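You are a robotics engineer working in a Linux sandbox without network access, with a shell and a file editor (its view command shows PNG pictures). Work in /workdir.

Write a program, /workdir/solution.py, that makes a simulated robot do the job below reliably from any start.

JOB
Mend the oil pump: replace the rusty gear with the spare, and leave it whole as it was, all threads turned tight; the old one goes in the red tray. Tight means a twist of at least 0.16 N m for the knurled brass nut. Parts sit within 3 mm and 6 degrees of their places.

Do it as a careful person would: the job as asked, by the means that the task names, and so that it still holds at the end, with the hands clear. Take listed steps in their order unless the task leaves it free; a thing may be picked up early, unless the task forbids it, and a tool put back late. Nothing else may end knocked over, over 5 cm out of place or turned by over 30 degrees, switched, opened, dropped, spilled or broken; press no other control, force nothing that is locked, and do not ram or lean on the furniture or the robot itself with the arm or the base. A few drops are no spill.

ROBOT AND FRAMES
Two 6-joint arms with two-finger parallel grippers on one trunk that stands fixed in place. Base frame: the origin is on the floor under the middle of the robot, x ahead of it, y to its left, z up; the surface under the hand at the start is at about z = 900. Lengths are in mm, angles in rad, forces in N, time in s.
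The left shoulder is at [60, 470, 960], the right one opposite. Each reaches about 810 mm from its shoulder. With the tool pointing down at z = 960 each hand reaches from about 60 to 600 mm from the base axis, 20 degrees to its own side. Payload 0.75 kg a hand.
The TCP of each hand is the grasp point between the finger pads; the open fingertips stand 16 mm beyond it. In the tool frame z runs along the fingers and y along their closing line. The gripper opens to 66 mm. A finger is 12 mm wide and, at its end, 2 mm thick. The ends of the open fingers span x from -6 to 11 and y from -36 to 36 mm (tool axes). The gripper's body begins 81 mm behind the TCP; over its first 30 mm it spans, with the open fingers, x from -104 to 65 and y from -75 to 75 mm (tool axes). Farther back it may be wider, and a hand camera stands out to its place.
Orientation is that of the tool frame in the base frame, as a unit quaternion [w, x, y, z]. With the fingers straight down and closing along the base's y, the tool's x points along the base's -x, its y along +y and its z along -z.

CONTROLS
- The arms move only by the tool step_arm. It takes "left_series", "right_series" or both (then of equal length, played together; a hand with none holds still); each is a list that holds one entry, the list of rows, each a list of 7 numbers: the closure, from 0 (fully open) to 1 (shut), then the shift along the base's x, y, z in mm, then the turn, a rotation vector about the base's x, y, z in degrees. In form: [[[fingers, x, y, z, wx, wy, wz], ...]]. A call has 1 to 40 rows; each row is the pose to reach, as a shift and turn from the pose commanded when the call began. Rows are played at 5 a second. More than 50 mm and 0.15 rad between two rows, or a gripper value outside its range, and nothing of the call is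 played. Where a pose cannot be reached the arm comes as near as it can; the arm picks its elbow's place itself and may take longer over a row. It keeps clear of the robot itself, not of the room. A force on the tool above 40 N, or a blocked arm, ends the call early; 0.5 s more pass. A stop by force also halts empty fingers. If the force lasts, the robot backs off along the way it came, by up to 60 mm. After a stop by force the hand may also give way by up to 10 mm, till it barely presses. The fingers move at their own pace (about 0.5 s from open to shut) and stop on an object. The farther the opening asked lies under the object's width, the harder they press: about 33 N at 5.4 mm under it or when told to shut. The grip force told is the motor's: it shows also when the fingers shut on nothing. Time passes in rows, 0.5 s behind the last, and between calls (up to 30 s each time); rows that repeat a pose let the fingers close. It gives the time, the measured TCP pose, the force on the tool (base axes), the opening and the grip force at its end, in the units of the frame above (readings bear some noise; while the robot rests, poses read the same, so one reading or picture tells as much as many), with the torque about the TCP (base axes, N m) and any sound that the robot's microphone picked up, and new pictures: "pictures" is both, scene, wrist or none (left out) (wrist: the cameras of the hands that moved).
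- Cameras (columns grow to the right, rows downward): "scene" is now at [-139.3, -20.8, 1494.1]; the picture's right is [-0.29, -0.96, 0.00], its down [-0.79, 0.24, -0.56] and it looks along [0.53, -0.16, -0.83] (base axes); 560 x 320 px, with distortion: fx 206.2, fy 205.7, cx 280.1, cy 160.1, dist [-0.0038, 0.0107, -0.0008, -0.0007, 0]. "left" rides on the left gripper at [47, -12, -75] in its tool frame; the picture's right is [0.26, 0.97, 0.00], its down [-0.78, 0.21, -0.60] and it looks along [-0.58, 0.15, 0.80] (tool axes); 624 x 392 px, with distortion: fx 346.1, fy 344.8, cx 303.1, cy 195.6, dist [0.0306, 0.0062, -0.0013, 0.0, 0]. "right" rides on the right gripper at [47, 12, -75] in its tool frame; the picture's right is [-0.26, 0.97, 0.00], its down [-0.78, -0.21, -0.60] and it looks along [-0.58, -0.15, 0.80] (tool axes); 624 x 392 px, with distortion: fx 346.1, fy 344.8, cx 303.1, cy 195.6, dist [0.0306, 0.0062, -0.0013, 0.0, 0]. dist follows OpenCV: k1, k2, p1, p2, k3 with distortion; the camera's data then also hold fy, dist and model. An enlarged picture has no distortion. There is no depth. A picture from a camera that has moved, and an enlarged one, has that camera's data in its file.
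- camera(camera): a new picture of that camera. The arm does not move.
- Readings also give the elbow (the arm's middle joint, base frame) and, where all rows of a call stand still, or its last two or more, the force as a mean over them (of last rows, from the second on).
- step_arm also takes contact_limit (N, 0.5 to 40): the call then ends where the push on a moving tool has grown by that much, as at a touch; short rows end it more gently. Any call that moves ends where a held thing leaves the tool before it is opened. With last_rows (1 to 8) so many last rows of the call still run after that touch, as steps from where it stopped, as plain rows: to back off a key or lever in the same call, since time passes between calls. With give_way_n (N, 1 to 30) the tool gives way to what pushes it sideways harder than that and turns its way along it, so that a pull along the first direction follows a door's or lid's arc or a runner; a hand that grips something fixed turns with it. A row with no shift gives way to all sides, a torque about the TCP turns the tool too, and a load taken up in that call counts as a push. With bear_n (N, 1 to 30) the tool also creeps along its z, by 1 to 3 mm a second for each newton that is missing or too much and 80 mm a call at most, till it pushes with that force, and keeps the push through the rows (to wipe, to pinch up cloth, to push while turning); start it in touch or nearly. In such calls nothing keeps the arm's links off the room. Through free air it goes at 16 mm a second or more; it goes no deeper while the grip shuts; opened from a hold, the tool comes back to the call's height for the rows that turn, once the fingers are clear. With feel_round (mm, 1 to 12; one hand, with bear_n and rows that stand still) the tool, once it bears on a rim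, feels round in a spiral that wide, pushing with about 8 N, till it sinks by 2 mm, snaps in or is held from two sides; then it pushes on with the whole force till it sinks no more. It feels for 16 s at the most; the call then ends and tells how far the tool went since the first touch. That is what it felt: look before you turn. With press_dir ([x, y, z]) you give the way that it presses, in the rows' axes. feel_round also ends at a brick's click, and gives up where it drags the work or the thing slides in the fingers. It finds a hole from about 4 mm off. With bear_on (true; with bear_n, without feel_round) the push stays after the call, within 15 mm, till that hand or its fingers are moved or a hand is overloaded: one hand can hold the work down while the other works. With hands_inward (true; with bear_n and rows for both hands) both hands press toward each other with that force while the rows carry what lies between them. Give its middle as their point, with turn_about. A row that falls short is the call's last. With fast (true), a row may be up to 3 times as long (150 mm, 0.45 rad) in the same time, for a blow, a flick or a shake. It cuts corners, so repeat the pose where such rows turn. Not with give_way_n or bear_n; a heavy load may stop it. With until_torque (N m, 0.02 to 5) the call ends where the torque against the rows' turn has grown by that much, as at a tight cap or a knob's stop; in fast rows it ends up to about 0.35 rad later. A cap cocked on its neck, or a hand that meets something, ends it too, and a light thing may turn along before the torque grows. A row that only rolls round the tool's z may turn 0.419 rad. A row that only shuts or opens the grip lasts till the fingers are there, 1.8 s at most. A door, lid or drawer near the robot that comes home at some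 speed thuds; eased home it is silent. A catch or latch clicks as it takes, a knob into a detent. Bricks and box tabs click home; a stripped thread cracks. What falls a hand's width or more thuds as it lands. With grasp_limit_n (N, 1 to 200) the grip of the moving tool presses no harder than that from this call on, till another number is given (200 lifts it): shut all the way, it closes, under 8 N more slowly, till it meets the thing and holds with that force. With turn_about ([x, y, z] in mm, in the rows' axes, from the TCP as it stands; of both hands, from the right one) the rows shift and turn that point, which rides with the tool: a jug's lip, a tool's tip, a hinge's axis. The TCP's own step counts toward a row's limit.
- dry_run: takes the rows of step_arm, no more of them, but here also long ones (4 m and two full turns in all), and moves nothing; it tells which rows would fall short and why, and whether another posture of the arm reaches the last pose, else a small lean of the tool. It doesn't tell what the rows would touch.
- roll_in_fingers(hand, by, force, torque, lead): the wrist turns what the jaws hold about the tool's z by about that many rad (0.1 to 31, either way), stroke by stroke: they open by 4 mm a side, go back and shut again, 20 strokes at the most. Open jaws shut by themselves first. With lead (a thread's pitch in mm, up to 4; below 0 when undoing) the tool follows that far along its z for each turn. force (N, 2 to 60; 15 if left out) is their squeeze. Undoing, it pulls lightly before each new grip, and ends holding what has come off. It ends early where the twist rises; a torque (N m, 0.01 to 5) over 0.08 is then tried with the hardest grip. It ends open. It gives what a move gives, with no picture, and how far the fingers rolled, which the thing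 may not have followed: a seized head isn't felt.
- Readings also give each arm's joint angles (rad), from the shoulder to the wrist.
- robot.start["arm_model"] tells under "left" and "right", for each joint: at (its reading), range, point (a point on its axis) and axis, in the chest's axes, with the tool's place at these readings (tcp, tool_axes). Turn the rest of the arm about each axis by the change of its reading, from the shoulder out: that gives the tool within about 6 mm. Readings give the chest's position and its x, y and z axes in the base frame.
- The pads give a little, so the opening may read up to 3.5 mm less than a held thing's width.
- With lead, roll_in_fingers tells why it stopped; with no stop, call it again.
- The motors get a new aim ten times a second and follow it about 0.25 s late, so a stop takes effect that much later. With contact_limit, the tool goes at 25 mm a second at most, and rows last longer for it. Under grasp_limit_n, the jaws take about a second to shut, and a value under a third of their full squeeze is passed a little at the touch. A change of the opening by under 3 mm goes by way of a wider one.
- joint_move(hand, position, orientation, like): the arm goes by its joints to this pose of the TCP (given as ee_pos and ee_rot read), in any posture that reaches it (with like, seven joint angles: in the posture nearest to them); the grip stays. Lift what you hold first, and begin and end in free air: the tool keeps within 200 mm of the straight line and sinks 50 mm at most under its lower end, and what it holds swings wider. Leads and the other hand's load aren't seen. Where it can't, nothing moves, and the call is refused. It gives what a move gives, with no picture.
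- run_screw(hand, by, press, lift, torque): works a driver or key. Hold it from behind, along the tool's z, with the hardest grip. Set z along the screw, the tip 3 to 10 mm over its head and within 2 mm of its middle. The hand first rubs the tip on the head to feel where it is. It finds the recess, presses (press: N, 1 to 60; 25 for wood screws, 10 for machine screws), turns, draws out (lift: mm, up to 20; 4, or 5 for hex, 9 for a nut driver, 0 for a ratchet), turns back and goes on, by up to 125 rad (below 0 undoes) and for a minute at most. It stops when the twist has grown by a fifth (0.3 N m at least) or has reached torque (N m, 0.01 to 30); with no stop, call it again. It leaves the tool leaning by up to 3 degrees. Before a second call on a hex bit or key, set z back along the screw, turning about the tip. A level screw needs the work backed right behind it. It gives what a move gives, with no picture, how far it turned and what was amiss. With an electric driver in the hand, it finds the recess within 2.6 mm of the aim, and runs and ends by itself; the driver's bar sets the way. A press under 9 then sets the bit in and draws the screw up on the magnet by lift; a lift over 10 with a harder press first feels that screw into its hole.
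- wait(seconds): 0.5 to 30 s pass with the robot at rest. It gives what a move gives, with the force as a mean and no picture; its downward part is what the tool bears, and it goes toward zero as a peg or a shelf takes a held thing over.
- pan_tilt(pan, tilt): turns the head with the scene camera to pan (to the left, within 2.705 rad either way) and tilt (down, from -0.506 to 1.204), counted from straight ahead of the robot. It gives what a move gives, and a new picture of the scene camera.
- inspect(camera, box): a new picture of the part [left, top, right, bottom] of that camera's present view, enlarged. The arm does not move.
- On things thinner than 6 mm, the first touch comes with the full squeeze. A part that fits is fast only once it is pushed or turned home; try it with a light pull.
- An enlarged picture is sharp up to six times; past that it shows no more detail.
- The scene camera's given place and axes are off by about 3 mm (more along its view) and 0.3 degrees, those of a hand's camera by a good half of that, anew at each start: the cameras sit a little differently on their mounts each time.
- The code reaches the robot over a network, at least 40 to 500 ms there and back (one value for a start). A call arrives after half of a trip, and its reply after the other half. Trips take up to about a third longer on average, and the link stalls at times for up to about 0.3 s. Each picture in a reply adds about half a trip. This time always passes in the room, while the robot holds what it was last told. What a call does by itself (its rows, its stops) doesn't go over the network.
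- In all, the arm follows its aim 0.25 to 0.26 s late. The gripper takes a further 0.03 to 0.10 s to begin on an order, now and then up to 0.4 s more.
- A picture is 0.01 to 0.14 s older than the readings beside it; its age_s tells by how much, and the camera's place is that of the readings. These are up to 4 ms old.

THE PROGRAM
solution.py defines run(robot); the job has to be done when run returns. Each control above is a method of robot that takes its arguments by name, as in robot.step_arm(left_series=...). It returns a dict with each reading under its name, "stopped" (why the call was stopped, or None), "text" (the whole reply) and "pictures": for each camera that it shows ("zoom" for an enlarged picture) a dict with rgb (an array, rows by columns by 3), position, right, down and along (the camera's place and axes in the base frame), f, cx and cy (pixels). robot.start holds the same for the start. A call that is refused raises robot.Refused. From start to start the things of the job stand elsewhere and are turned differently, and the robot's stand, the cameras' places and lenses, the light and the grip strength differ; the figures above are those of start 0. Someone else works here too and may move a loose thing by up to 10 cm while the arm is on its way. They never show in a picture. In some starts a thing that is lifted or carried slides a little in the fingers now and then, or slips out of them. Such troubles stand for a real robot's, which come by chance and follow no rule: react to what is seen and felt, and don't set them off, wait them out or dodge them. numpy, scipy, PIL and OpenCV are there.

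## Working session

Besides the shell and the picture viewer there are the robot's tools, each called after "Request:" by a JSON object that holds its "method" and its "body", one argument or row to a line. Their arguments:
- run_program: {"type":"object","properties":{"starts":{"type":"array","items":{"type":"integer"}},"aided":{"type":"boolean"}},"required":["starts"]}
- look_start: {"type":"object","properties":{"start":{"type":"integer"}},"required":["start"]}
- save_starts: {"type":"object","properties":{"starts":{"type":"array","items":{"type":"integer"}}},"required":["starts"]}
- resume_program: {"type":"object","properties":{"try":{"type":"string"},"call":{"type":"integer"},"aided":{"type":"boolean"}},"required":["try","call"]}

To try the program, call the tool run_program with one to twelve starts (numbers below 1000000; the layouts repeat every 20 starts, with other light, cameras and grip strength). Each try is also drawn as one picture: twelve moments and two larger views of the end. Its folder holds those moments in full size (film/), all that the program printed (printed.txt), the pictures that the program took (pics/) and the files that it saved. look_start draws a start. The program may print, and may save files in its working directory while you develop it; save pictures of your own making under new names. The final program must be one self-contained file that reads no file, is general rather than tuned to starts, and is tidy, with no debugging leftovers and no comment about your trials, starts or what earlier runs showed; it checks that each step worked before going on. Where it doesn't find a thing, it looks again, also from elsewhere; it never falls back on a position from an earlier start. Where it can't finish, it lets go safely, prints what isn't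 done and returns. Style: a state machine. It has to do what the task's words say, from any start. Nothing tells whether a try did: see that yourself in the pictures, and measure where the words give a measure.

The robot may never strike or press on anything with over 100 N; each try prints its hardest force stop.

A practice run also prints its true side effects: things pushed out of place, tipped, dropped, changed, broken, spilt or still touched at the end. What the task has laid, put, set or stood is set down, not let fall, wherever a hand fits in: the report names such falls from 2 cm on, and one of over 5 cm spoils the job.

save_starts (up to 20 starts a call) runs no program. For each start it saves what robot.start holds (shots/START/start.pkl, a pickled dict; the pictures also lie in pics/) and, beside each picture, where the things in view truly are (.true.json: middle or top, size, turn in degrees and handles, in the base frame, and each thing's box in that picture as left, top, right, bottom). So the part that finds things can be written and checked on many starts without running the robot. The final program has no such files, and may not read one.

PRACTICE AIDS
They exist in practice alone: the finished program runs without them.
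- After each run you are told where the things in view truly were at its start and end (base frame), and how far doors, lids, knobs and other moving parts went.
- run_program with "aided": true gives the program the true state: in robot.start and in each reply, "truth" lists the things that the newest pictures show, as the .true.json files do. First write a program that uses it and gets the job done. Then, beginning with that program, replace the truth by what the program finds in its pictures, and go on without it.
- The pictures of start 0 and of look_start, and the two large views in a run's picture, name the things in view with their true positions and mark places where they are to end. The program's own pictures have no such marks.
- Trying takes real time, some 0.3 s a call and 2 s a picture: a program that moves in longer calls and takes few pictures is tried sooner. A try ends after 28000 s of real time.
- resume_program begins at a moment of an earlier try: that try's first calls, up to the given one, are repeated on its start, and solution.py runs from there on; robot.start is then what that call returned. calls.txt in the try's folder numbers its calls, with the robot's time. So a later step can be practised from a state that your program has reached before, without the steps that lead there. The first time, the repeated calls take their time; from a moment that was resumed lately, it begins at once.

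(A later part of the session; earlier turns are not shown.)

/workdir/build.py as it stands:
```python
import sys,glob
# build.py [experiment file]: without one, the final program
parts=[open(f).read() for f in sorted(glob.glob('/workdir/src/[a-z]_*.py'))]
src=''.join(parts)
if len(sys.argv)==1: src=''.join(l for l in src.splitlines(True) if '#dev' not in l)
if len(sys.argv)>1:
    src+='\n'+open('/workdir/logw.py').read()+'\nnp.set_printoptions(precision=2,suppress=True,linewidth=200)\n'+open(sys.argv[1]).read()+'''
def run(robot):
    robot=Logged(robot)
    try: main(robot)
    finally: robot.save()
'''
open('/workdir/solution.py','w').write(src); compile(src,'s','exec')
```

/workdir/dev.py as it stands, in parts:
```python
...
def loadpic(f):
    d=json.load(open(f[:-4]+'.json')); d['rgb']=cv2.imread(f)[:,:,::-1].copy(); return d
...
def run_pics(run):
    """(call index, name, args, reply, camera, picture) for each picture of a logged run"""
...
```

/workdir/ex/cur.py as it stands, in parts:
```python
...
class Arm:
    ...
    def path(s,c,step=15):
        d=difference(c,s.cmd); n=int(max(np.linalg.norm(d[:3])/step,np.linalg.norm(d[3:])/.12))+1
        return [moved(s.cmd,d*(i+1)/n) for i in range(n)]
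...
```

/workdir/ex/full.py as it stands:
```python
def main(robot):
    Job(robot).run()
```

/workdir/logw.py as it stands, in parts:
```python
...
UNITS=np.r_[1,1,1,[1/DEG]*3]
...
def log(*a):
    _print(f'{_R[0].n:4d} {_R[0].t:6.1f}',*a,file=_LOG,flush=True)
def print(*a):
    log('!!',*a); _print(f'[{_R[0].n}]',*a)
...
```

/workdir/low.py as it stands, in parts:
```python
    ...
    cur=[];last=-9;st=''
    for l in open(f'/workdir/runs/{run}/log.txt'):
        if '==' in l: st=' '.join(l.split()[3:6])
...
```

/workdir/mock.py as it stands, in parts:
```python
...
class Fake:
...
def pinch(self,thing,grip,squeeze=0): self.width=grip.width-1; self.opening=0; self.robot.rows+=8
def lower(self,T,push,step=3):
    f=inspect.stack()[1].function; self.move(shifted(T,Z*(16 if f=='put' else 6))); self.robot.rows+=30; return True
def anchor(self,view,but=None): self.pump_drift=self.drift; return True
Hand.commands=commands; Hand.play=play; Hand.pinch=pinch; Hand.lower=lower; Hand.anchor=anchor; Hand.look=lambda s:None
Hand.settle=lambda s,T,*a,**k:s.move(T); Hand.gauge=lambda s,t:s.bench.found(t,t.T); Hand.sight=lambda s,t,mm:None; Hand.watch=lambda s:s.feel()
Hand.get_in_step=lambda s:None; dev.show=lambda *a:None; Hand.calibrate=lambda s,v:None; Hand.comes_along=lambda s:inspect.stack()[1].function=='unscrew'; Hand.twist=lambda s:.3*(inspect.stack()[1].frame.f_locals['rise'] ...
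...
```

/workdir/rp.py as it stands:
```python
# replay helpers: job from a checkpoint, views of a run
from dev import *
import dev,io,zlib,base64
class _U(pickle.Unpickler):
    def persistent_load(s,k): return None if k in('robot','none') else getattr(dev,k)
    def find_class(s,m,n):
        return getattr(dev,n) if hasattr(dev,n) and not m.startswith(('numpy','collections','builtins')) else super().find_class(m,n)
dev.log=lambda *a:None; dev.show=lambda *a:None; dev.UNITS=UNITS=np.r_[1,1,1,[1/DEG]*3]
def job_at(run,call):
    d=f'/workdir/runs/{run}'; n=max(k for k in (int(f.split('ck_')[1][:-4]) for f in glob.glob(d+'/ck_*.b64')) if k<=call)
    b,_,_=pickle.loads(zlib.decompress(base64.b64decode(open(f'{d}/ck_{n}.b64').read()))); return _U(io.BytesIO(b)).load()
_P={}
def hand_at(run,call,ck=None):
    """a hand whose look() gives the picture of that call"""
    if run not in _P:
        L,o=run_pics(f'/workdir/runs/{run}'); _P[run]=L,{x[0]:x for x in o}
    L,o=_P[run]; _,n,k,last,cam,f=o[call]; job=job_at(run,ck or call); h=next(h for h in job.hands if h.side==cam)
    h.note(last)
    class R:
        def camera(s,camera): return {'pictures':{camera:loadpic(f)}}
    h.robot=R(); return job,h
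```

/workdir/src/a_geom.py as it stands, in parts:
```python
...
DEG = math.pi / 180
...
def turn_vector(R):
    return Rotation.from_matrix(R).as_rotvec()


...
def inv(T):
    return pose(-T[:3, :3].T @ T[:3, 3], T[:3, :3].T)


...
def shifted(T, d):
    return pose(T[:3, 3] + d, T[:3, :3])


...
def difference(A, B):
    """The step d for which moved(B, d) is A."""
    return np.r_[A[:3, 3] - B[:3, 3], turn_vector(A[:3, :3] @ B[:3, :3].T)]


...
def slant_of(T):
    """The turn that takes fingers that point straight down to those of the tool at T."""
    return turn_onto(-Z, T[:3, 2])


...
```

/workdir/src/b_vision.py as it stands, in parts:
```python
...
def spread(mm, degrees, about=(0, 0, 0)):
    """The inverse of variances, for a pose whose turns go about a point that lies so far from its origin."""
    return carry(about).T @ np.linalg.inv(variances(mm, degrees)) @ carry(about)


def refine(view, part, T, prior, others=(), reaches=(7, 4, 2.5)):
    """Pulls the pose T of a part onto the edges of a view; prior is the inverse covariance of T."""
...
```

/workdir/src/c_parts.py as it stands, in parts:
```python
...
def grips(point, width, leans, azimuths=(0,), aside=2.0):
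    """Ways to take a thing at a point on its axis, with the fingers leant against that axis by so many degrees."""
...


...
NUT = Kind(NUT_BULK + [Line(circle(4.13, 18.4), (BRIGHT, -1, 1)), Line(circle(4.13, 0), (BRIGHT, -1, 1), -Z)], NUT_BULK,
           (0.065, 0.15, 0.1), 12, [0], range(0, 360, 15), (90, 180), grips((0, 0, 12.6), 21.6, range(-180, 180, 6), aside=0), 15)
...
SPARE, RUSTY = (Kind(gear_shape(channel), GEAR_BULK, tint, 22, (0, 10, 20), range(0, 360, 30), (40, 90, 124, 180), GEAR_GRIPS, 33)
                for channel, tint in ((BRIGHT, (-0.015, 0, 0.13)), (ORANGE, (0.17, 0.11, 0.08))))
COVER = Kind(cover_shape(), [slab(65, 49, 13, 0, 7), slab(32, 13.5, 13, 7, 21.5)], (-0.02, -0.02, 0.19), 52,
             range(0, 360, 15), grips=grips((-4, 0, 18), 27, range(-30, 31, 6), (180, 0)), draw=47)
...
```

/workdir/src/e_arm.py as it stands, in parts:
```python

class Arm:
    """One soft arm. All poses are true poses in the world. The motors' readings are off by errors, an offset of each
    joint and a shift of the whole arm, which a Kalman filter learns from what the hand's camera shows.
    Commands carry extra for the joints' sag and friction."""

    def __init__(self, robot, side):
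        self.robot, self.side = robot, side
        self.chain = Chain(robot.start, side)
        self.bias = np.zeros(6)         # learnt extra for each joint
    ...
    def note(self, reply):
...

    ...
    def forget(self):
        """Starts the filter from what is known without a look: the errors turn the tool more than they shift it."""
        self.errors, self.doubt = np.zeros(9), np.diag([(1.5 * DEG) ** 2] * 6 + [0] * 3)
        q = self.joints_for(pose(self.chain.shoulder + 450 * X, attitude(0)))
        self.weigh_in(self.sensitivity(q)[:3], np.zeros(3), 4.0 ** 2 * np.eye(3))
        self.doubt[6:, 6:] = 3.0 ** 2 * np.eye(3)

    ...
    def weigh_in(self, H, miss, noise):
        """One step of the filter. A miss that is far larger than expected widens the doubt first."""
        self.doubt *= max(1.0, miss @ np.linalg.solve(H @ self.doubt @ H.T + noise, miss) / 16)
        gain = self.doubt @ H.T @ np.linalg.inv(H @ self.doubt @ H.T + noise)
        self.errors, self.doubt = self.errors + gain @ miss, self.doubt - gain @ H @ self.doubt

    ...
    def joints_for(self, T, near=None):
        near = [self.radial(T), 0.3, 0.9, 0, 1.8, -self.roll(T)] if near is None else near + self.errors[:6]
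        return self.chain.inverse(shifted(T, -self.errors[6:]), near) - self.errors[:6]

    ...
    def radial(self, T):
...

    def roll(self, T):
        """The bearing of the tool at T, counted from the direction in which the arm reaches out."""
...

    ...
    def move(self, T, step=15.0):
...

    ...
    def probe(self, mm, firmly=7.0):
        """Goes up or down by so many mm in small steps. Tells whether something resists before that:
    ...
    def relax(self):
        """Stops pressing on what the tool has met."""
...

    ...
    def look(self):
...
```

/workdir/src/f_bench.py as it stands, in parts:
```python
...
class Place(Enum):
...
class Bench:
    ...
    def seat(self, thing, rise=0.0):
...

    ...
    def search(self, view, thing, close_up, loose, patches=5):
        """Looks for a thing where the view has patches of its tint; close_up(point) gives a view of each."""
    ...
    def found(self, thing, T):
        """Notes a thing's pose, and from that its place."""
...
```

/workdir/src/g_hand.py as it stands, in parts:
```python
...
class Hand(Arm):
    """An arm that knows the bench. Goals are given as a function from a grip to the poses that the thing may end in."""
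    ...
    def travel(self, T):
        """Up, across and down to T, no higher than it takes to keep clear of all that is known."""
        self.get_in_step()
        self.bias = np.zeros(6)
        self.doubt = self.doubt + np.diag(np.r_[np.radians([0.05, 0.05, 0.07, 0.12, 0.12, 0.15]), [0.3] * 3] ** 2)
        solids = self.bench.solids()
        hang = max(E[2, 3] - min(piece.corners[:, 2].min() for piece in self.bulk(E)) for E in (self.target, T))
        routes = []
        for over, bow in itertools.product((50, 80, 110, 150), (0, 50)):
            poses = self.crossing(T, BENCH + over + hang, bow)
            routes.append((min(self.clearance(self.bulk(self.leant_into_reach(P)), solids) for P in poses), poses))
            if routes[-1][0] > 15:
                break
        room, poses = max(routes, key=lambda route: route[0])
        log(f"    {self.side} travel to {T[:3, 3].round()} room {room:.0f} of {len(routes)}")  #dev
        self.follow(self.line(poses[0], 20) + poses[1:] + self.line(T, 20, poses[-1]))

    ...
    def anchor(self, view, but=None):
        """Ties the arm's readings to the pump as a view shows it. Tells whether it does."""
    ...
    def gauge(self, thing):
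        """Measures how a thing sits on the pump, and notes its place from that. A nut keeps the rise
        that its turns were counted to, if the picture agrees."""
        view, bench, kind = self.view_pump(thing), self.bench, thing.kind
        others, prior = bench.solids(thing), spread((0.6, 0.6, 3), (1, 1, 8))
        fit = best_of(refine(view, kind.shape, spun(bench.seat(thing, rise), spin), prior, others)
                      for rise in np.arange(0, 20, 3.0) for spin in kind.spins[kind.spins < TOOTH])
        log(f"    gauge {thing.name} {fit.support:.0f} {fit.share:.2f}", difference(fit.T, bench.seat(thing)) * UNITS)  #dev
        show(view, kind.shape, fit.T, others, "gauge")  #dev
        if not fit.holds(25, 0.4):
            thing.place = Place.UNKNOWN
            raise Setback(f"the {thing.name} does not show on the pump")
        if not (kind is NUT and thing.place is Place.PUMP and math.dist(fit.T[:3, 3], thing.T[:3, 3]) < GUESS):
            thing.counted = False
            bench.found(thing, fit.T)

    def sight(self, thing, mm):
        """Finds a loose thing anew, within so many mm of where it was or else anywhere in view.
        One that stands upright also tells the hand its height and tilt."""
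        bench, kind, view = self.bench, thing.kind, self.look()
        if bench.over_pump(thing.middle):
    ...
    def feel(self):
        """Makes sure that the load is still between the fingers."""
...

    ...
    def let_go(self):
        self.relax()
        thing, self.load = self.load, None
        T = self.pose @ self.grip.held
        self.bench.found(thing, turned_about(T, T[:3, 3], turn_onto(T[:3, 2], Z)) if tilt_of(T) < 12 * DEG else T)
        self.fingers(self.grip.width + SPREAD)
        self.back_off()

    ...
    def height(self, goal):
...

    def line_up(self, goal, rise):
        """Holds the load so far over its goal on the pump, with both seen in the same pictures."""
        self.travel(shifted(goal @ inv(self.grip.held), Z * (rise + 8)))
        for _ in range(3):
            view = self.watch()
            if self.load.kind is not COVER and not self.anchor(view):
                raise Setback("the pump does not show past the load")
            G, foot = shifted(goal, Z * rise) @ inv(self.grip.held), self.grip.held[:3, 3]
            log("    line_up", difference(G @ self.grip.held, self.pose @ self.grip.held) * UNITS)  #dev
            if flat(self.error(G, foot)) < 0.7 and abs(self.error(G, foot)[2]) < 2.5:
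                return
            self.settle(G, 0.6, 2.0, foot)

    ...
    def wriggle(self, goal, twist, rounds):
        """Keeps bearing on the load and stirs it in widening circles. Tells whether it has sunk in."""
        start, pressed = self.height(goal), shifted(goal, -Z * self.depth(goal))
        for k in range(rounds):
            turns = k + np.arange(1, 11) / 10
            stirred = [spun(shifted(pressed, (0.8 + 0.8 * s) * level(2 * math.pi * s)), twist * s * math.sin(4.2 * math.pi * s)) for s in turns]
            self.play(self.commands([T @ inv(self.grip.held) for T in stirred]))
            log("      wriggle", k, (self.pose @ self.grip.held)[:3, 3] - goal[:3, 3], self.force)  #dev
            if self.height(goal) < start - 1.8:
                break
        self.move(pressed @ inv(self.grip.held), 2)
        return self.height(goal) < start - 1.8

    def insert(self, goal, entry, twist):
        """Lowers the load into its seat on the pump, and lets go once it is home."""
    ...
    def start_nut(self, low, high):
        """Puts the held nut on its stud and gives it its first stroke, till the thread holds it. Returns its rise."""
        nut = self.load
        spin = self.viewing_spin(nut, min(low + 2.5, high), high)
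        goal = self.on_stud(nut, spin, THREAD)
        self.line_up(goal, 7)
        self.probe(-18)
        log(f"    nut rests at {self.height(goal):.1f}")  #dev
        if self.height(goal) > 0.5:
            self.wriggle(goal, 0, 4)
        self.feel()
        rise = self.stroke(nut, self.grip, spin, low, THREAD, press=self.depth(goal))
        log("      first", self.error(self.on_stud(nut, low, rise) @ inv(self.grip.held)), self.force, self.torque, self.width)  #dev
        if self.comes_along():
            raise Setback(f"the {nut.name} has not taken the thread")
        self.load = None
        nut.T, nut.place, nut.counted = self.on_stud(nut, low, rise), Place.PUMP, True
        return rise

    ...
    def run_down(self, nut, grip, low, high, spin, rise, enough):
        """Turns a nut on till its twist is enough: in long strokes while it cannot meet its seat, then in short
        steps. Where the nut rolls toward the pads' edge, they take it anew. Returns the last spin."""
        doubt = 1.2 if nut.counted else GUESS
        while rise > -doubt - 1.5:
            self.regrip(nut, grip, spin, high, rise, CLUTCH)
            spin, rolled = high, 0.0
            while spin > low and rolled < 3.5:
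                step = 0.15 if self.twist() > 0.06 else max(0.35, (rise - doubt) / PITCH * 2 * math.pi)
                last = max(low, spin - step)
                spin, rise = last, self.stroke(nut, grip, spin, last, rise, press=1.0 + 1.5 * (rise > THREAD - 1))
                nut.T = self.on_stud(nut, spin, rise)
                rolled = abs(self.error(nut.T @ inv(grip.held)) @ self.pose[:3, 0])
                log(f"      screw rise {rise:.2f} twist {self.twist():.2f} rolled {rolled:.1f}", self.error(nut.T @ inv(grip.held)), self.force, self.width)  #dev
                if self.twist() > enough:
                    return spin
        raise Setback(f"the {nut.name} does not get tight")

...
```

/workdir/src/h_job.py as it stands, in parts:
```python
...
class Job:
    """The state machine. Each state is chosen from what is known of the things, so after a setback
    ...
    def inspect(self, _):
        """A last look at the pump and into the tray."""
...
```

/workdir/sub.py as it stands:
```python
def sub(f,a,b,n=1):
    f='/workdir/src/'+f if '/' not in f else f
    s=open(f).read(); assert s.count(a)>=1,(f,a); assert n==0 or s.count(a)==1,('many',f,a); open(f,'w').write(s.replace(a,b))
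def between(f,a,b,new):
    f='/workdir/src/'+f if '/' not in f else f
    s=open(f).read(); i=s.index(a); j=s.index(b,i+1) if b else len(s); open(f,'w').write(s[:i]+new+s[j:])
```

```bash
cd /workdir && cat > /tmp/e.py <<'E'
import sys; sys.path.insert(0,'/workdir')
from sub import *
sub('g_hand.py','''                break
        self.move(pressed @ inv(self.grip.held), 2)
        return self.height(goal) < start - 1.8
''','''                self.relax()
                return True
        return False
''')
sub('g_hand.py','''        if self.height(goal) > 0.5:
            self.wriggle(goal, 0, 4)
''','''        if self.height(goal) > 0.5 and self.wriggle(goal, 0, 4):
            self.probe(-12)
''')
sub('g_hand.py','rolled < 3.5','rolled < 4')
E
python /tmp/e.py; cat > /tmp/t.py <<'E'
import sys,re; sys.path.insert(0,'/workdir')
from rp import *
run='014_start2'; L,o=run_pics('/workdir/runs/'+run); o={x[0]:x for x in o}
st=dict(L[0][2]); st['pictures']={c:loadpic(f'/workdir/runs/{run}/pics/000_{c}.png') for c in ('left','right')}
class R: start=st
dev.log=lambda *a:print(c,re.sub(r' +',' ',re.sub(r'(\.\d)\d',r'\1',' '.join(map(str,a)))))
h=Hand(R,'right',None); last=None
for l in open(f'/workdir/runs/{run}/log.txt'):
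    if not re.search('anchor|sight nut|sight cover',l): continue
    c=int(l.split()[0]); _,n,k,rd,cam,f=o[c]
    if cam!='right' or 955<c: continue
    b=h.bench=job_at(run,max(12,c-1)).bench
    for t in b.things:
        t.counted=True
        if t.place is Place.PUMP: b.found(t,t.T if t.kind is not NUT else b.seat(t))
    b.rusty.kind=RUSTY
    h.note(rd); R.camera=lambda camera,f=f:{'pictures':{camera:loadpic(f)}}
    if last is not None and np.linalg.norm(difference(h.read,last)[:3])>40: h.doubt=h.doubt+np.diag(np.r_[np.radians([0.05, 0.05, 0.07, 0.12, 0.12, 0.15]), [0.3] * 3] ** 2)
    last=h.read
    if 'anchor' in l:
        h.load=None
        if c in (535,539): h.load,h.grip=b.spare,grips((0,0,41),13.8,[0])[0]
        if c in (630,635,707,711,713,743,746,813,817,819,837,841,843): h.load,h.grip=b.nuts[0],NUT.grips[30+2*(c>800)]
        h.anchor(h.look())
print(h.errors[:6]/DEG,h.errors[6:])
E
python /tmp/t.py
```

```text
12  anchor 396 0.7 saw [ 5.4 -2.0 -0.9 -1.3 -1.1 -0.4] took [ 5.4 -2.1 -0.8 -1.3 -1.1 -0.4]
15  anchor 305 0.6 saw [-0.6 0.0 0.2 -0.1 -0.1 -0.0] took [-0.5 -0.0 0.2 -0.1 -0.0 -0.0]
17  anchor 333 0.7 saw [-0.4 -0.1 -0.1 -0.0 -0.0 0. ] took [-0.2 -0.1 -0.0 -0.0 -0.0 0. ]
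72  anchor 255 0.6 saw [-0.1 0.4 0.3 -0.1 -0.5 0.0] took [ 0.3 0.3 0.0 -0.0 -0.2 0.0]
74  anchor 245 0.5 saw [-0.4 -0.0 0.2 -0.0 -0.3 -0.0] took [-0.1 -0.0 0.0 -0.0 -0.1 -0.0]
151  anchor 300 0.7 saw [ 0.3 -0.4 -0.3 0.0 0.2 -0.1] took [ 0.0 -0.3 -0.4 -0.0 0.1 -0.1]
153  anchor 306 0.7 saw [-0.0 0.0 -0.5 -0.0 0.1 -0.0] took [-0.0 -0. -0.3 -0.0 0.0 -0.0]
211  anchor 234 0.7 saw [-0.7 0.1 -2.1 -0.1 0.1 0.0] took [-0.6 0.0 -1.9 -0.0 0.1 0.0]
213  anchor 206 0.6 saw [ 0.2 0.2 2.6 0.1 -0.1 -0.0] took [ 0.2 0.1 1.9 0.2 0.0 -0.0]
340  anchor 207 0.7 saw [ 0.2 0.3 0.4 -0.1 0.0 0.0] took [ 0.1 0.0 0.3 -0.0 0. 0.0]
343  anchor 199 0.6 saw [-0.5 -0.2 -0.1 -0.1 -0.0 0.1] took [-0.3 -0.1 -0.1 -0.0 -0.0 0.0]
368  anchor 253 0.6 saw [ 0.0 -0.1 0.5 -0.0 -0.1 -0.0] took [ 0.1 -0.1 0.5 0. -0.0 -0.0]
371  anchor 243 0.5 saw [0.0 0.0 0.1 0.1 0.5 0.0] took [-0.1 0.0 0.0 0.0 0.0 0.0]
495  anchor 331 0.5 saw [ 0.5 -0.1 -0.0 -0.0 0.2 -0.0] took [ 0.2 -0.1 -0.1 -0.0 0.0 -0.0]
535  anchor 127 0.5 saw [ 0.0 0.0 -0.1 -0.1 0.1 0.0] took [-0.0 -0.0 -0.0 -0. 0.0 -0.0]
539  anchor 141 0.5 saw [ 0.0 0.0 0.2 -0.3 0.4 0.1] took [-0.0 -0.0 0.1 -0.0 0.0 0.0]
552  anchor 221 0.5 saw [-0.0 0.5 0.1 -0.1 -0.1 -0.1] took [ 0.0 0.0 0.0 0.0 -0.0 -0.0]
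617  anchor 229 0.4 saw [ 0.6 2.4 -5.9 -1.7 -0.1 0.0] took [ 0.8 0.7 -5.3 -0.8 0.0 0.1 ]
630  anchor 175 0.6 saw [-0.6 -1.8 5.6 1.5 -0.0 -0.2] took [-0.5 -0.6 4.3 0.4 -0.1 -0.3]
635  anchor 184 0.7 saw [-0.6 -1.5 1.6 1.3 -0.0 0.2] took [-0.2 -0.2 0.5 0.2 -0.0 -0.0]
694  anchor 234 0.6 saw [ 0.2 1.0 1.2 -0.1 0.5 -0.0] took [-0.0 0.2 0.3 0.0 0.0 0.0]
707  anchor 141 0.5 saw [-1.4 -2.2 -3.0 0.5 0.2 0.1] took [-1.3 -1.5 -1.9 -0.1 0.2 0.1]
711  anchor 134 0.5 saw [ 0.6 0.0 0.9 0.8 -0.2 -0.3] took [ 0.5 0.4 0.8 0.2 -0.0 -0.1 ]
713  anchor 136 0.5 saw [ 0.2 -0.7 0.1 0.8 -0.2 -0.2] took [ 0.1 -0.0 0.1 0.1 -0.0 -0.0]
743  anchor 164 0.7 saw [-0.2 0.6 -0.1 0.3 -0.9 0.3] took [ 0.4 0.9 0.2 0.2 -0.3 0.1]
746  anchor 156 0.7 saw [-0.5 -0.2 -0.2 0.0 -0.5 0.1] took [-0.0 -0.1 -0.0 0.0 -0.0 0.0]
813  anchor 180 0.6 saw [-0.8 -2.3 -1.2 0.0 0.4 -0.8] took [-1.1 -1.5 -1.3 -0.1 0.3 -0.3]
817  anchor 142 0.7 saw [ 0.4 0.2 1.1 -0.5 0.1 -0.5] took [ 0.1 0.1 0.6 -0.1 0.0 -0.1]
819  anchor 144 0.6 saw [ 0.3 -0.0 2.9 -0.6 0.0 -0.3] took [ 0.3 -0.2 2.1 0.0 0.1 -0.2]
837  anchor 123 0.7 saw [-0.4 -0.0 -0.2 0.5 -0.8 0.2] took [-0.2 -0. -0.2 0.4 -0.3 0.1]
841  anchor 114 0.6 saw [ 0.0 -0.3 -0.3 0.5 0.0 -0.4] took [-0.0 -0.0 -0.0 0.0 -0.0 -0.0]
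843  anchor 94 0.5 saw [ 0.6 -0.3 -0.9 0.9 0.3 -0.8] took [ 0.0 0.0 -0.0 0.0 0.0 -0.0]
939  anchor 153 0.5 saw [ 0.4 1.5 2.0 -0.6 0.2 0.7] took [-0.0 1.2 1.0 -0.7 -0.2 0.7]
942  anchor 278 0.6 saw [ 1.2 0. -0.8 -0.3 0.5 -0.0] took [ 0.4 -0.2 -0.8 -0.1 0.1 -0.0]
944  anchor 256 0.6 saw [ 0.7 0.6 -0.2 -0.2 0.5 -0.0] took [ 0.3 0.3 -0.2 -0.0 0.1 0.0]
954  anchor 291 0.6 saw [ 0.4 0.1 0.0 -0.1 0.2 -0.0] took [ 0.0 0.0 -0.0 -0.0 0.0 0. ]
[-0.04  1.29 -0.13 -2.08 -1.04  0.64] [-4.83 -0.44 10.61]
```

```bash
cd /workdir && cat > /tmp/e.py <<'E'
import sys; sys.path.insert(0,'/workdir')
from sub import *
sub('e_arm.py','''class Arm:''','''WANDER = np.diag(np.r_[np.radians([0.06, 0.07, 0.1, 0.12, 0.12, 0.15]), 0.2, 0.2, 0] ** 2)    # of an arm's errors, from move to move


class Arm:''')
sub('e_arm.py','self.doubt[6:, 6:] = 3.0 ** 2 * np.eye(3)','self.doubt[6:, 6:] = np.diag([3.0, 3.0, 1.0]) ** 2')
sub('e_arm.py','''        self.doubt *= max(1.0, miss @ np.linalg.solve(H @ self.doubt @ H.T + noise, miss) / 16)
''','''        self.doubt = self.doubt + WANDER * np.clip(miss @ np.linalg.solve(H @ self.doubt @ H.T + noise, miss) / 8 - 2, 0, 50)
''')
sub('g_hand.py','self.doubt = self.doubt + np.diag(np.r_[np.radians([0.05, 0.05, 0.07, 0.12, 0.12, 0.15]), [0.3] * 3] ** 2)','self.doubt = self.doubt + WANDER')
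sub('g_hand.py','''            bench.found(thing, fit.T)

''','''            bench.found(thing, fit.T)
        if kind is COVER and thing.place is Place.PUMP:
            bench.found(thing, refine(view, kind.shape, thing.T, spread((1, 1, 0.01), (0.01, 0.01, 1)), others).T)
            log("      cover at", difference(thing.T, bench.seat(thing)) * UNITS)  #dev

''')
E
python /tmp/e.py; cat > /tmp/t.py <<'E'
import sys,re; sys.path.insert(0,'/workdir')
from rp import *
run='014_start2'; L,o=run_pics('/workdir/runs/'+run); o={x[0]:x for x in o}
st=dict(L[0][2]); st['pictures']={c:loadpic(f'/workdir/runs/{run}/pics/000_{c}.png') for c in ('left','right')}
class R: start=st
dev.log=lambda *a:c>600 and print(c,re.sub(r' +',' ',re.sub(r'(\.\d)\d',r'\1',' '.join(map(str,a)))))
h=Hand(R,'right',None); last=None; cov=None
for l in open(f'/workdir/runs/{run}/log.txt'):
    if not re.search('anchor',l): continue
    c=int(l.split()[0]); _,n,k,rd,cam,f=o[c]
    if cam!='right' or 955<c<984: continue
    b=h.bench=job_at(run,max(12,c-(c!=617))).bench
    for t in b.things:
        t.counted=True
        if t.place is Place.PUMP: b.found(t,t.T if t.kind is not NUT else b.seat(t))
    if cov is not None: b.cover.T=cov
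    h.note(rd); R.camera=lambda camera,f=f:{'pictures':{camera:loadpic(f)}}
    if last is not None and np.linalg.norm(difference(h.read,last)[:3])>40: h.doubt=h.doubt+WANDER
    last=h.read
    h.load=None
    if c in (535,539): h.load,h.grip=b.spare,grips((0,0,41),13.8,[0])[0]
    if c in (630,635,707,711,713,743,746,813,817,819,837,841,843): h.load,h.grip=b.nuts[0],NUT.grips[30+2*(c>800)]
    if c in (617,1000,1004): h.gauge(b.cover); cov=b.cover.T
    else: h.anchor(h.look())
print(h.errors[:6]/DEG,h.errors[6:])
E
python /tmp/t.py
```

```text
617  anchor 120 0.6 saw [ 0.0 -0.7 -0.0 0.3 -0.0 -0.3] took [ 0.0 -0. -0.0 0.0 -0.0 -0.0]
617  gauge cover 189 0.8 [-0.0 0.0 -0.0 0.0 -0.4 -0.3]
617  cover at [-0.1 0.0 0. -0. -0. -0.4]
630  anchor 188 0.7 saw [ 1.0 0.2 0.1 0.4 0.4 -0.0] took [ 0.3 0.4 -0.0 0.1 0.0 -0.0]
635  anchor 193 0.7 saw [ 0.1 -0.6 0.4 0.4 0.3 0.0] took [-0.0 -0.0 0.0 0.0 0.0 -0.0]
694  anchor 222 0.6 saw [ 0.5 2.2 -1.5 -1.3 0.1 -0.3] took [ 0.0 0.2 -0.5 -0.2 -0.0 -0.0]
707  anchor 149 0.5 saw [-0.6 -0.4 -2.0 -0.4 0.3 0.5] took [-0.8 -0.7 -1.8 -0.3 0.2 0.2]
711  anchor 135 0.5 saw [ 0.8 0.7 2.0 0.4 -0.7 0.1] took [ 1.1 0.8 1.9 0.2 -0.4 0.1]
713  anchor 137 0.5 saw [-0.2 -0.2 0.4 0.1 -0.3 -0.0] took [ 0.0 -0.0 0.1 0. -0.0 -0. ]
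743  anchor 167 0.7 saw [-0.8 -1.3 -1.3 0.6 -0.1 -0.1] took [-0.4 -0.4 -0.7 0.0 0.1 -0.1]
746  anchor 158 0.7 saw [ 0.3 -0.6 -0.0 0.2 0.1 -0.0] took [ 0.0 -0.1 -0.0 0.0 0.0 -0.0]
813  anchor 198 0.7 saw [-0.8 -0.8 -0.0 0.2 0.1 0.0] took [-0.8 -0.3 -0.1 -0.0 0.1 0.0]
817  anchor 129 0.6 saw [-0.2 1.4 0.7 -0.4 -0.1 0.3] took [-0.1 0.4 0.3 -0.0 -0.0 0.0]
819  anchor 133 0.6 saw [-0.0 0.5 2.9 -0.5 -0.1 0.1] took [-0.1 0.1 2.9 0.1 -0.1 0.1]
837  anchor 120 0.6 saw [ 0.2 0.1 -1.8 -0.2 -0.3 -0.4] took [ 0.3 0.0 -1.5 -0.2 -0.1 -0.1]
841  anchor 115 0.6 saw [-0.1 0.2 -0.1 -0.1 -0.0 -0.4] took [-0.0 0.0 -0.0 -0.0 -0.0 -0.0]
843  anchor 91 0.5 saw [ 1.3 -0.4 -3.9 -2.8 0.7 -2.4] took [-0.0 -0.4 -1.2 -0.1 0.2 -0.4]
939  anchor 145 0.5 saw [0.5 0.8 1.5 0.1 0.2 0.3] took [-0.0 0.4 0.7 -0.0 -0.1 0.3]
942  anchor 278 0.6 saw [ 0.4 -0.5 -0.3 0.1 0.4 0.0] took [ 0.0 -0.2 -0.5 0.0 0.1 0.0]
944  anchor 270 0.6 saw [ 0.1 -0.1 0.2 0.1 0.2 0.1] took [ 0.0 -0.0 0.0 0.0 0.0 0.0]
954  anchor 267 0.6 saw [ 0.4 0.2 -0. 0.0 0.1 -0.1] took [ 0.0 0.0 -0.0 0.0 0.0 -0.0]
984  anchor 237 0.6 saw [-0.3 -0.5 -1.8 -0.1 0.2 0.0] took [-0.3 -0.3 -1.6 -0.1 0.2 0.0]
986  anchor 190 0.5 saw [ 0.5 0.7 1.1 0.4 -0.2 -0.0] took [ 0.5 0.7 1.1 0.2 -0.1 -0.0]
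998  anchor 240 0.6 saw [-0.2 -0.2 0.2 -0.0 -0.0 0.0] took [-0.0 -0.0 0.1 -0.0 -0.0 0.0]
1000  anchor 132 0.7 saw [ 0.3 0.5 0.1 -0.1 0.2 -0.1] took [-0.0 0.0 0.0 0.0 0.0 -0.0]
1000  gauge cover 165 0.8 [ 0.1 0.0 -0.7 -0.2 -0.4 -0.5]
1000  cover at [-0.1 0.1 0. -0. 0. -0.5]
1004  anchor 149 0.6 saw [ 0.5 -0.1 0.4 -0.0 0.4 -0.0] took [-0.0 -0.0 0.0 0. 0.0 -0.0]
1004  gauge cover 172 0.7 [ 0.2 0.1 -0.6 0.0 -0.2 -0.4]
1004  cover at [ 0.0 0.1 0. -0. 0. -0.5]
[ 0.64  0.22  0.16 -2.01 -0.21  1.1 ] [ 3.3  -0.9   1.33]
```

```bash
cd /workdir && python - <<'E'
s=open('mock.py').read()
i=s.index('def lower'); j=s.index('Hand.commands=')
s=s[:i]+'''def probe(self,mm,firmly=7):
    f=inspect.stack()[1].function; self.move(shifted(self.target,Z*(-12 if f=='put' else mm+12 if f=='insert' else -7))); self.robot.rows+=30; return True
def anchor(self,view,but=None): self.acquainted=True; return True
'''+s[j:]
s=s.replace('Hand.lower=lower','Hand.probe=probe').replace('Hand.watch=lambda s:s.feel()','Hand.watch=lambda s,fresh=0:s.feel()')
open('mock.py','w').write(s)
E
(timeout 500 python mock.py 2 1 > /tmp/a.txt 2>&1 & timeout 500 python mock.py 7 3 > /tmp/b.txt 2>&1; wait); cut -c1-140 /tmp/a.txt /tmp/b.txt | grep -v "picks nut\|park nut\|sweep"; python build.py ex/full.py
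```

```text
###### 2
  right picks cover lean 0 roll 0.86 effort 9
  park cover at [ 360. -330.  900.] tilts (0,)
  relay rusty gear right -> left at [320.   0. 900.] tilts (0,)
  right picks rusty gear lean 0 roll 0.37 effort 3
  left picks rusty gear lean 16 roll 0.02 effort 39
  relay spare left -> right at [320.   0. 900.] tilts (0,)
  left picks spare lean 0 roll -0.03 effort 2
  right picks spare lean 0 roll -0.02 effort 2
  right picks cover lean 0 roll -0.43 effort 6
The pump is mended and the rusty gear is in the red tray.
   sim 1335 cpu 38 worst (14.4, 'right', array([ 410., -250.,  943.]))
###### 1
  right picks cover lean 6 roll 0.64 effort 21
  park cover at [ 390. -380.  900.] tilts (0,)
  relay rusty gear right -> left at [380.   0. 900.] tilts (0,)
  right picks rusty gear lean 8 roll 0.14 effort 21
  left picks rusty gear lean 24 roll -0.08 effort 55
  relay spare left -> right at [380.   0. 900.] tilts (0,)
   BAD left travel [387.98 183.62 989.4 ] [ 0.93  0.13  1.73 -0.54  1.12  3.18] [ 0.91  0.08  1.76 -0.51  1.13  3.02] 435.9820712094157
   BAD left travel [394.37 169.29 981.87] [ 0.95  0.19  1.7  -0.58  1.11  3.35] [ 0.93  0.13  1.73 -0.54  1.12  3.18] 443.57602069724607
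   BAD left travel [394.37 169.29 981.87] [ 0.95  0.19  1.7  -0.58  1.11  3.35] [ 0.95  0.19  1.7  -0.58  1.11  3.35] 443.5760206971382
  left picks spare lean 16 roll 2.90 effort 56
   BAD left pick [394.37 169.29 981.87] [ 0.95  0.19  1.7  -0.58  1.11  3.35] [ 0.95  0.19  1.7  -0.58  1.11  3.35] 443.5760206971382
   BAD left pick [398.98 170.41 974.22] [ 0.94  0.2   1.7  -0.58  1.08  3.35] [ 0.95  0.19  1.7  -0.58  1.11  3.35] 441.9398137628725
   BAD left pick [403.58 171.53 966.57] [ 0.93  0.21  1.71 -0.59  1.06  3.35] [ 0.94  0.2   1.7  -0.58  1.08  3.35] 440.48145459260456
   BAD left pick [408.19 172.65 958.92] [ 0.92  0.23  1.72 -0.59  1.04  3.36] [ 0.93  0.21  1.71 -0.59  1.06  3.35] 439.2027148040768
   BAD left <lambda> [412.79 173.77 951.27] [ 0.91  0.24  1.72 -0.6   1.01  3.36] [ 0.92  0.23  1.72 -0.59  1.04  3.36] 438.10516721733103
   BAD left <lambda> [417.39 174.88 943.61] [ 0.9   0.26  1.73 -0.61  0.99  3.36] [ 0.91  0.24  1.72 -0.6   1.01  3.36] 437.19017646074815
   BAD left lift [417.39 174.88 948.11] [ 0.9   0.25  1.72 -0.6   1.    3.36] [ 0.9   0.26  1.73 -0.61  0.99  3.36] 438.79206891642934
   BAD left lift [417.39 174.88 952.61] [ 0.9   0.25  1.71 -0.6   1.01  3.35] [ 0.9   0.25  1.72 -0.6   1.    3.36] 440.4341143623425
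   BAD left lift [417.39 174.88 957.11] [ 0.9   0.24  1.7  -0.59  1.03  3.34] [ 0.9   0.25  1.71 -0.6   1.01  3.35] 442.11586540670703
   BAD left lift [417.39 174.88 961.61] [ 0.9   0.24  1.69 -0.59  1.04  3.33] [ 0.9   0.24  1.7  -0.59  1.03  3.34] 443.8368707019529
   BAD left lift [417.39 174.88 966.11] [ 0.9   0.23  1.69 -0.58  1.05  3.32] [ 0.9   0.24  1.69 -0.59  1.04  3.33] 445.59667541924335
   BAD left lift [417.39 174.88 970.61] [ 0.9   0.23  1.68 -0.58  1.06  3.31] [ 0.9   0.23  1.69 -0.58  1.05  3.32] 447.3948217121685
   BAD left lift [417.39 174.88 975.11] [ 0.9   0.22  1.67 -0.57  1.07  3.3 ] [ 0.9   0.23  1.68 -0.58  1.06  3.31] 449.23084916893623
   BAD left lift [417.39 174.88 979.61] [ 0.9   0.22  1.66 -0.57  1.08  3.29] [ 0.9   0.22  1.67 -0.57  1.07  3.3 ] 451.10429525246604
   BAD left travel [417.39 174.88 989.94] [ 0.9   0.21  1.64 -0.56  1.11  3.27] [ 0.9   0.22  1.66 -0.57  1.08  3.29] 455.5424449782897
   BAD left travel [ 417.39  174.88 1000.27] [ 0.9   0.2   1.61 -0.55  1.14  3.26] [ 0.9   0.21  1.64 -0.56  1.11  3.27] 460.16956925256244
   BAD left travel [ 415.61  166.56 1000.27] [ 0.9   0.21  1.59 -0.52  1.15  3.09] [ 0.9   0.2   1.61 -0.55  1.14  3.26] 465.53130416196376
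  right picks spare lean 8 roll 0.07 effort 22
  right picks cover lean 6 roll 1.04 effort 22
The pump is mended and the rusty gear is in the red tray.
   sim 1600 cpu 34 worst (15.0, 'right', array([ 460., -135.,  997.]))
###### 7
  right picks cover lean 6 roll 1.13 effort 30
  park cover at [ 420. -390.  900.] tilts (0,)
  relay rusty gear right -> left at [370.  10. 900.] tilts (0,)
  right picks rusty gear lean 8 roll 0.64 effort 22
  left picks rusty gear lean 32 roll -0.07 effort 73
  relay spare left -> right at [370.  10. 900.] tilts (0,)
  left picks spare lean 8 roll -0.08 effort 18
  right picks spare lean 8 roll 0.05 effort 22
  right picks cover lean 6 roll 1.35 effort 28
The pump is mended and the rusty gear is in the red tray.
   sim 1544 cpu 78 worst (15.0, 'right', array([ 459., -117.,  997.]))
###### 3
  right picks cover lean 0 roll 0.35 effort 3
  park cover at [ 310. -350.  900.] tilts (0,)
  relay rusty gear right -> left at [290. -40. 900.] tilts (0,)
  right picks rusty gear lean 0 roll -0.16 effort 1
  left picks rusty gear lean 16 roll 0.10 effort 37
  relay spare left -> right at [260. -20. 900.] tilts (0,)
  left picks spare lean 0 roll -0.14 effort 2
  right picks spare lean 0 roll 0.16 effort 1
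  right picks cover lean 0 roll -0.69 effort 5
The pump is mended and the rusty gear is in the red tray.
   sim 1122 cpu 26 worst (5.8, 'right', array([ 440., -230.,  943.]))
```

```bash
cd /workdir && cat > /tmp/m2.py <<'E'
import sys; sys.argv=['x']
exec(open('/workdir/mock.py').read())
t0=Hand.travel
def tv(s,T):
    if s.side=='left': print('travel',T[:3,3],'rolls',s.roll(s.target),s.roll(T),'q',s.joints_for(T),'slant',turn_vector(slant_of(T))/DEG,s.chain.range[5])
    t0(s,T)
Hand.travel=tv
r=Fake(1); Job(r).run()
E
PYTHONPATH=/workdir python /tmp/m2.py | grep travel | grep -v BAD
```

```text
Traceback (most recent call last):
  File "/tmp/m2.py", line 2, in <module>
    exec(open('/workdir/mock.py').read())
    ~~~~^^^^^^^^^^^^^^^^^^^^^^^^^^^^^^^^^
  File "<string>", line 2, in <module>
  File "/workdir/dev.py", line 2, in <module>
    import numpy as np,cv2
ModuleNotFoundError: No module named 'cv2'
```

```bash
cd /workdir && cp /tmp/m2.py m2.py && python m2.py | grep travel | grep -v BAD
```

```text
travel [ 260.   470.2 1140. ] rolls 1.0465164315209696 0.0 q [-0.   -0.49  1.76 -0.    1.86 -0.  ] slant [0. 0. 0.] [-3.05  3.05]
travel [370.05  17.24 991.85] rolls 4.440892098500626e-16 -0.0764909142057042 q [ 0.96  0.4   1.31  0.04  1.02 -0.11] slant [-20.78 -12.     0.  ] [-3.05  3.05]
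travel [ 566.56  195.86 1030.  ] rolls -0.07402460411326839 0.0 q [ 0.5   0.74  0.54 -0.    1.65 -0.  ] slant [ -5.72 -10.55   0.  ] [-3.05  3.05]
travel [606.78 180.43 995.74] rolls 0.0 -0.03620629132528297 q [ 0.48  0.7   0.78  0.02  1.24 -0.04] slant [-12.   -20.78   0.  ] [-3.05  3.05]
travel [ 260.   470.2 1140. ] rolls -0.03730972679597411 0.0 q [-0.   -0.49  1.76 -0.    1.86 -0.  ] slant [0. 0. 0.] [-3.05  3.05]
travel [394.37 169.29 981.87] rolls 8.881784197001252e-16 2.903144985381382 q [ 0.95  0.19  1.7  -0.58  1.11 -2.94] slant [  7.5  -30.86   0.  ] [-3.05  3.05]
travel [379.97   0.05 991.27] rolls 2.8609482434549935 -0.07382365878855213 q [ 0.97  0.58  0.98  0.02  1.31 -0.09] slant [-13.86  -8.     0.  ] [-3.05  3.05]
travel [ 260.   470.2 1140. ] rolls -0.07546825599866169 0.0 q [-0.   -0.49  1.76 -0.    1.86 -0.  ] slant [0. 0. 0.] [-3.05  3.05]
travel [ 568.41  200.71 1028.  ] rolls 4.440892098500626e-16 0.0 q [ 0.49  0.76  0.5  -0.    1.68 -0.  ] slant [-5.15 -9.72  0.  ] [-3.05  3.05]
travel [ 260.   470.2 1140. ] rolls 0.0 0.0 q [-0.   -0.49  1.76 -0.    1.86 -0.  ] slant [0. 0. 0.] [-3.05  3.05]
```

```bash
cd /workdir && python - <<'E'
from sub import *
sub('e_arm.py','''        near = [self.radial(T), 0.3, 0.9, 0, 1.8, -self.roll(T)] if near is None else near + self.errors[:6]
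''','''        mirror = np.sign(self.chain.axes[0, 2])
        near = [mirror * self.radial(T), 0.3, 0.9, 0, 1.8, -mirror * self.roll(T)] if near is None else near + self.errors[:6]
''')
E
rm m2.py; (timeout 500 python mock.py 1 4 > /tmp/a.txt 2>&1 & timeout 500 python mock.py 19 5 > /tmp/b.txt 2>&1; wait); cut -c1-140 /tmp/a.txt /tmp/b.txt | grep -v "picks nut\|park nut\|sweep"|head -70; python build.py ex/full.py
```

```text
###### 1
  right picks cover lean 6 roll 0.64 effort 21
  park cover at [ 390. -380.  900.] tilts (0,)
  relay rusty gear right -> left at [380.   0. 900.] tilts (0,)
  right picks rusty gear lean 8 roll 0.14 effort 21
  left picks rusty gear lean 24 roll -0.08 effort 55
  relay spare left -> right at [380.   0. 900.] tilts (0,)
  left picks spare lean 16 roll -2.45 effort 56
  right picks spare lean 8 roll 0.07 effort 22
  right picks cover lean 6 roll 1.04 effort 22
The pump is mended and the rusty gear is in the red tray.
   sim 1599 cpu 37 worst (15.0, 'right', array([ 460., -135.,  997.]))
###### 4
  right picks cover lean 0 roll 0.75 effort 7
  park cover at [ 380. -380.  900.] tilts (0,)
  relay rusty gear right -> left at [340.   0. 900.] tilts (0,)
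  right picks rusty gear lean 0 roll 0.26 effort 5
  left picks rusty gear lean 0 roll -0.01 effort 7
  right picks spare lean 24 roll 0.21 effort 57
  right picks cover lean 0 roll -0.27 effort 5
The pump is mended and the rusty gear is in the red tray.
   sim 1085 cpu 25 worst (15.0, 'right', array([ 337., -208., 1001.]))
###### 19
  right picks cover lean 0 roll 0.99 effort 10
  park cover at [ 410. -400.  900.] tilts (0,)
  relay rusty gear right -> left at [426.2   57.51 918.  ] tilts (0,)
  right picks rusty gear lean 32 roll -0.02 effort 71
  left picks rusty gear lean 32 roll -0.21 effort 71
  relay spare left -> right at [380.   0. 900.] tilts (0,)
  left picks spare lean 16 roll 1.42 effort 51
  right picks spare lean 8 roll 0.07 effort 21
  right picks cover lean 0 roll -0.19 effort 6
The pump is mended and the rusty gear is in the red tray.
   sim 1334 cpu 67 worst (15.0, 'right', array([ 449., -144.,  997.]))
###### 5
  right picks cover lean 0 roll 0.31 effort 6
  park cover at [ 320. -280.  900.] tilts (0,)
  left picks rusty gear lean 16 roll -0.74 effort 37
  left picks spare lean 16 roll 0.19 effort 38
  right picks cover lean 0 roll -0.62 effort 6
  relay nut 1 right -> left at [260. 100. 900.] tilts (0,)
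  relay nut 4 right -> left at [260. 100. 900.] tilts (0,)
The pump is mended and the rusty gear is in the red tray.
   sim 1454 cpu 30 worst (15.0, 'right', array([260., 101., 945.]))
```

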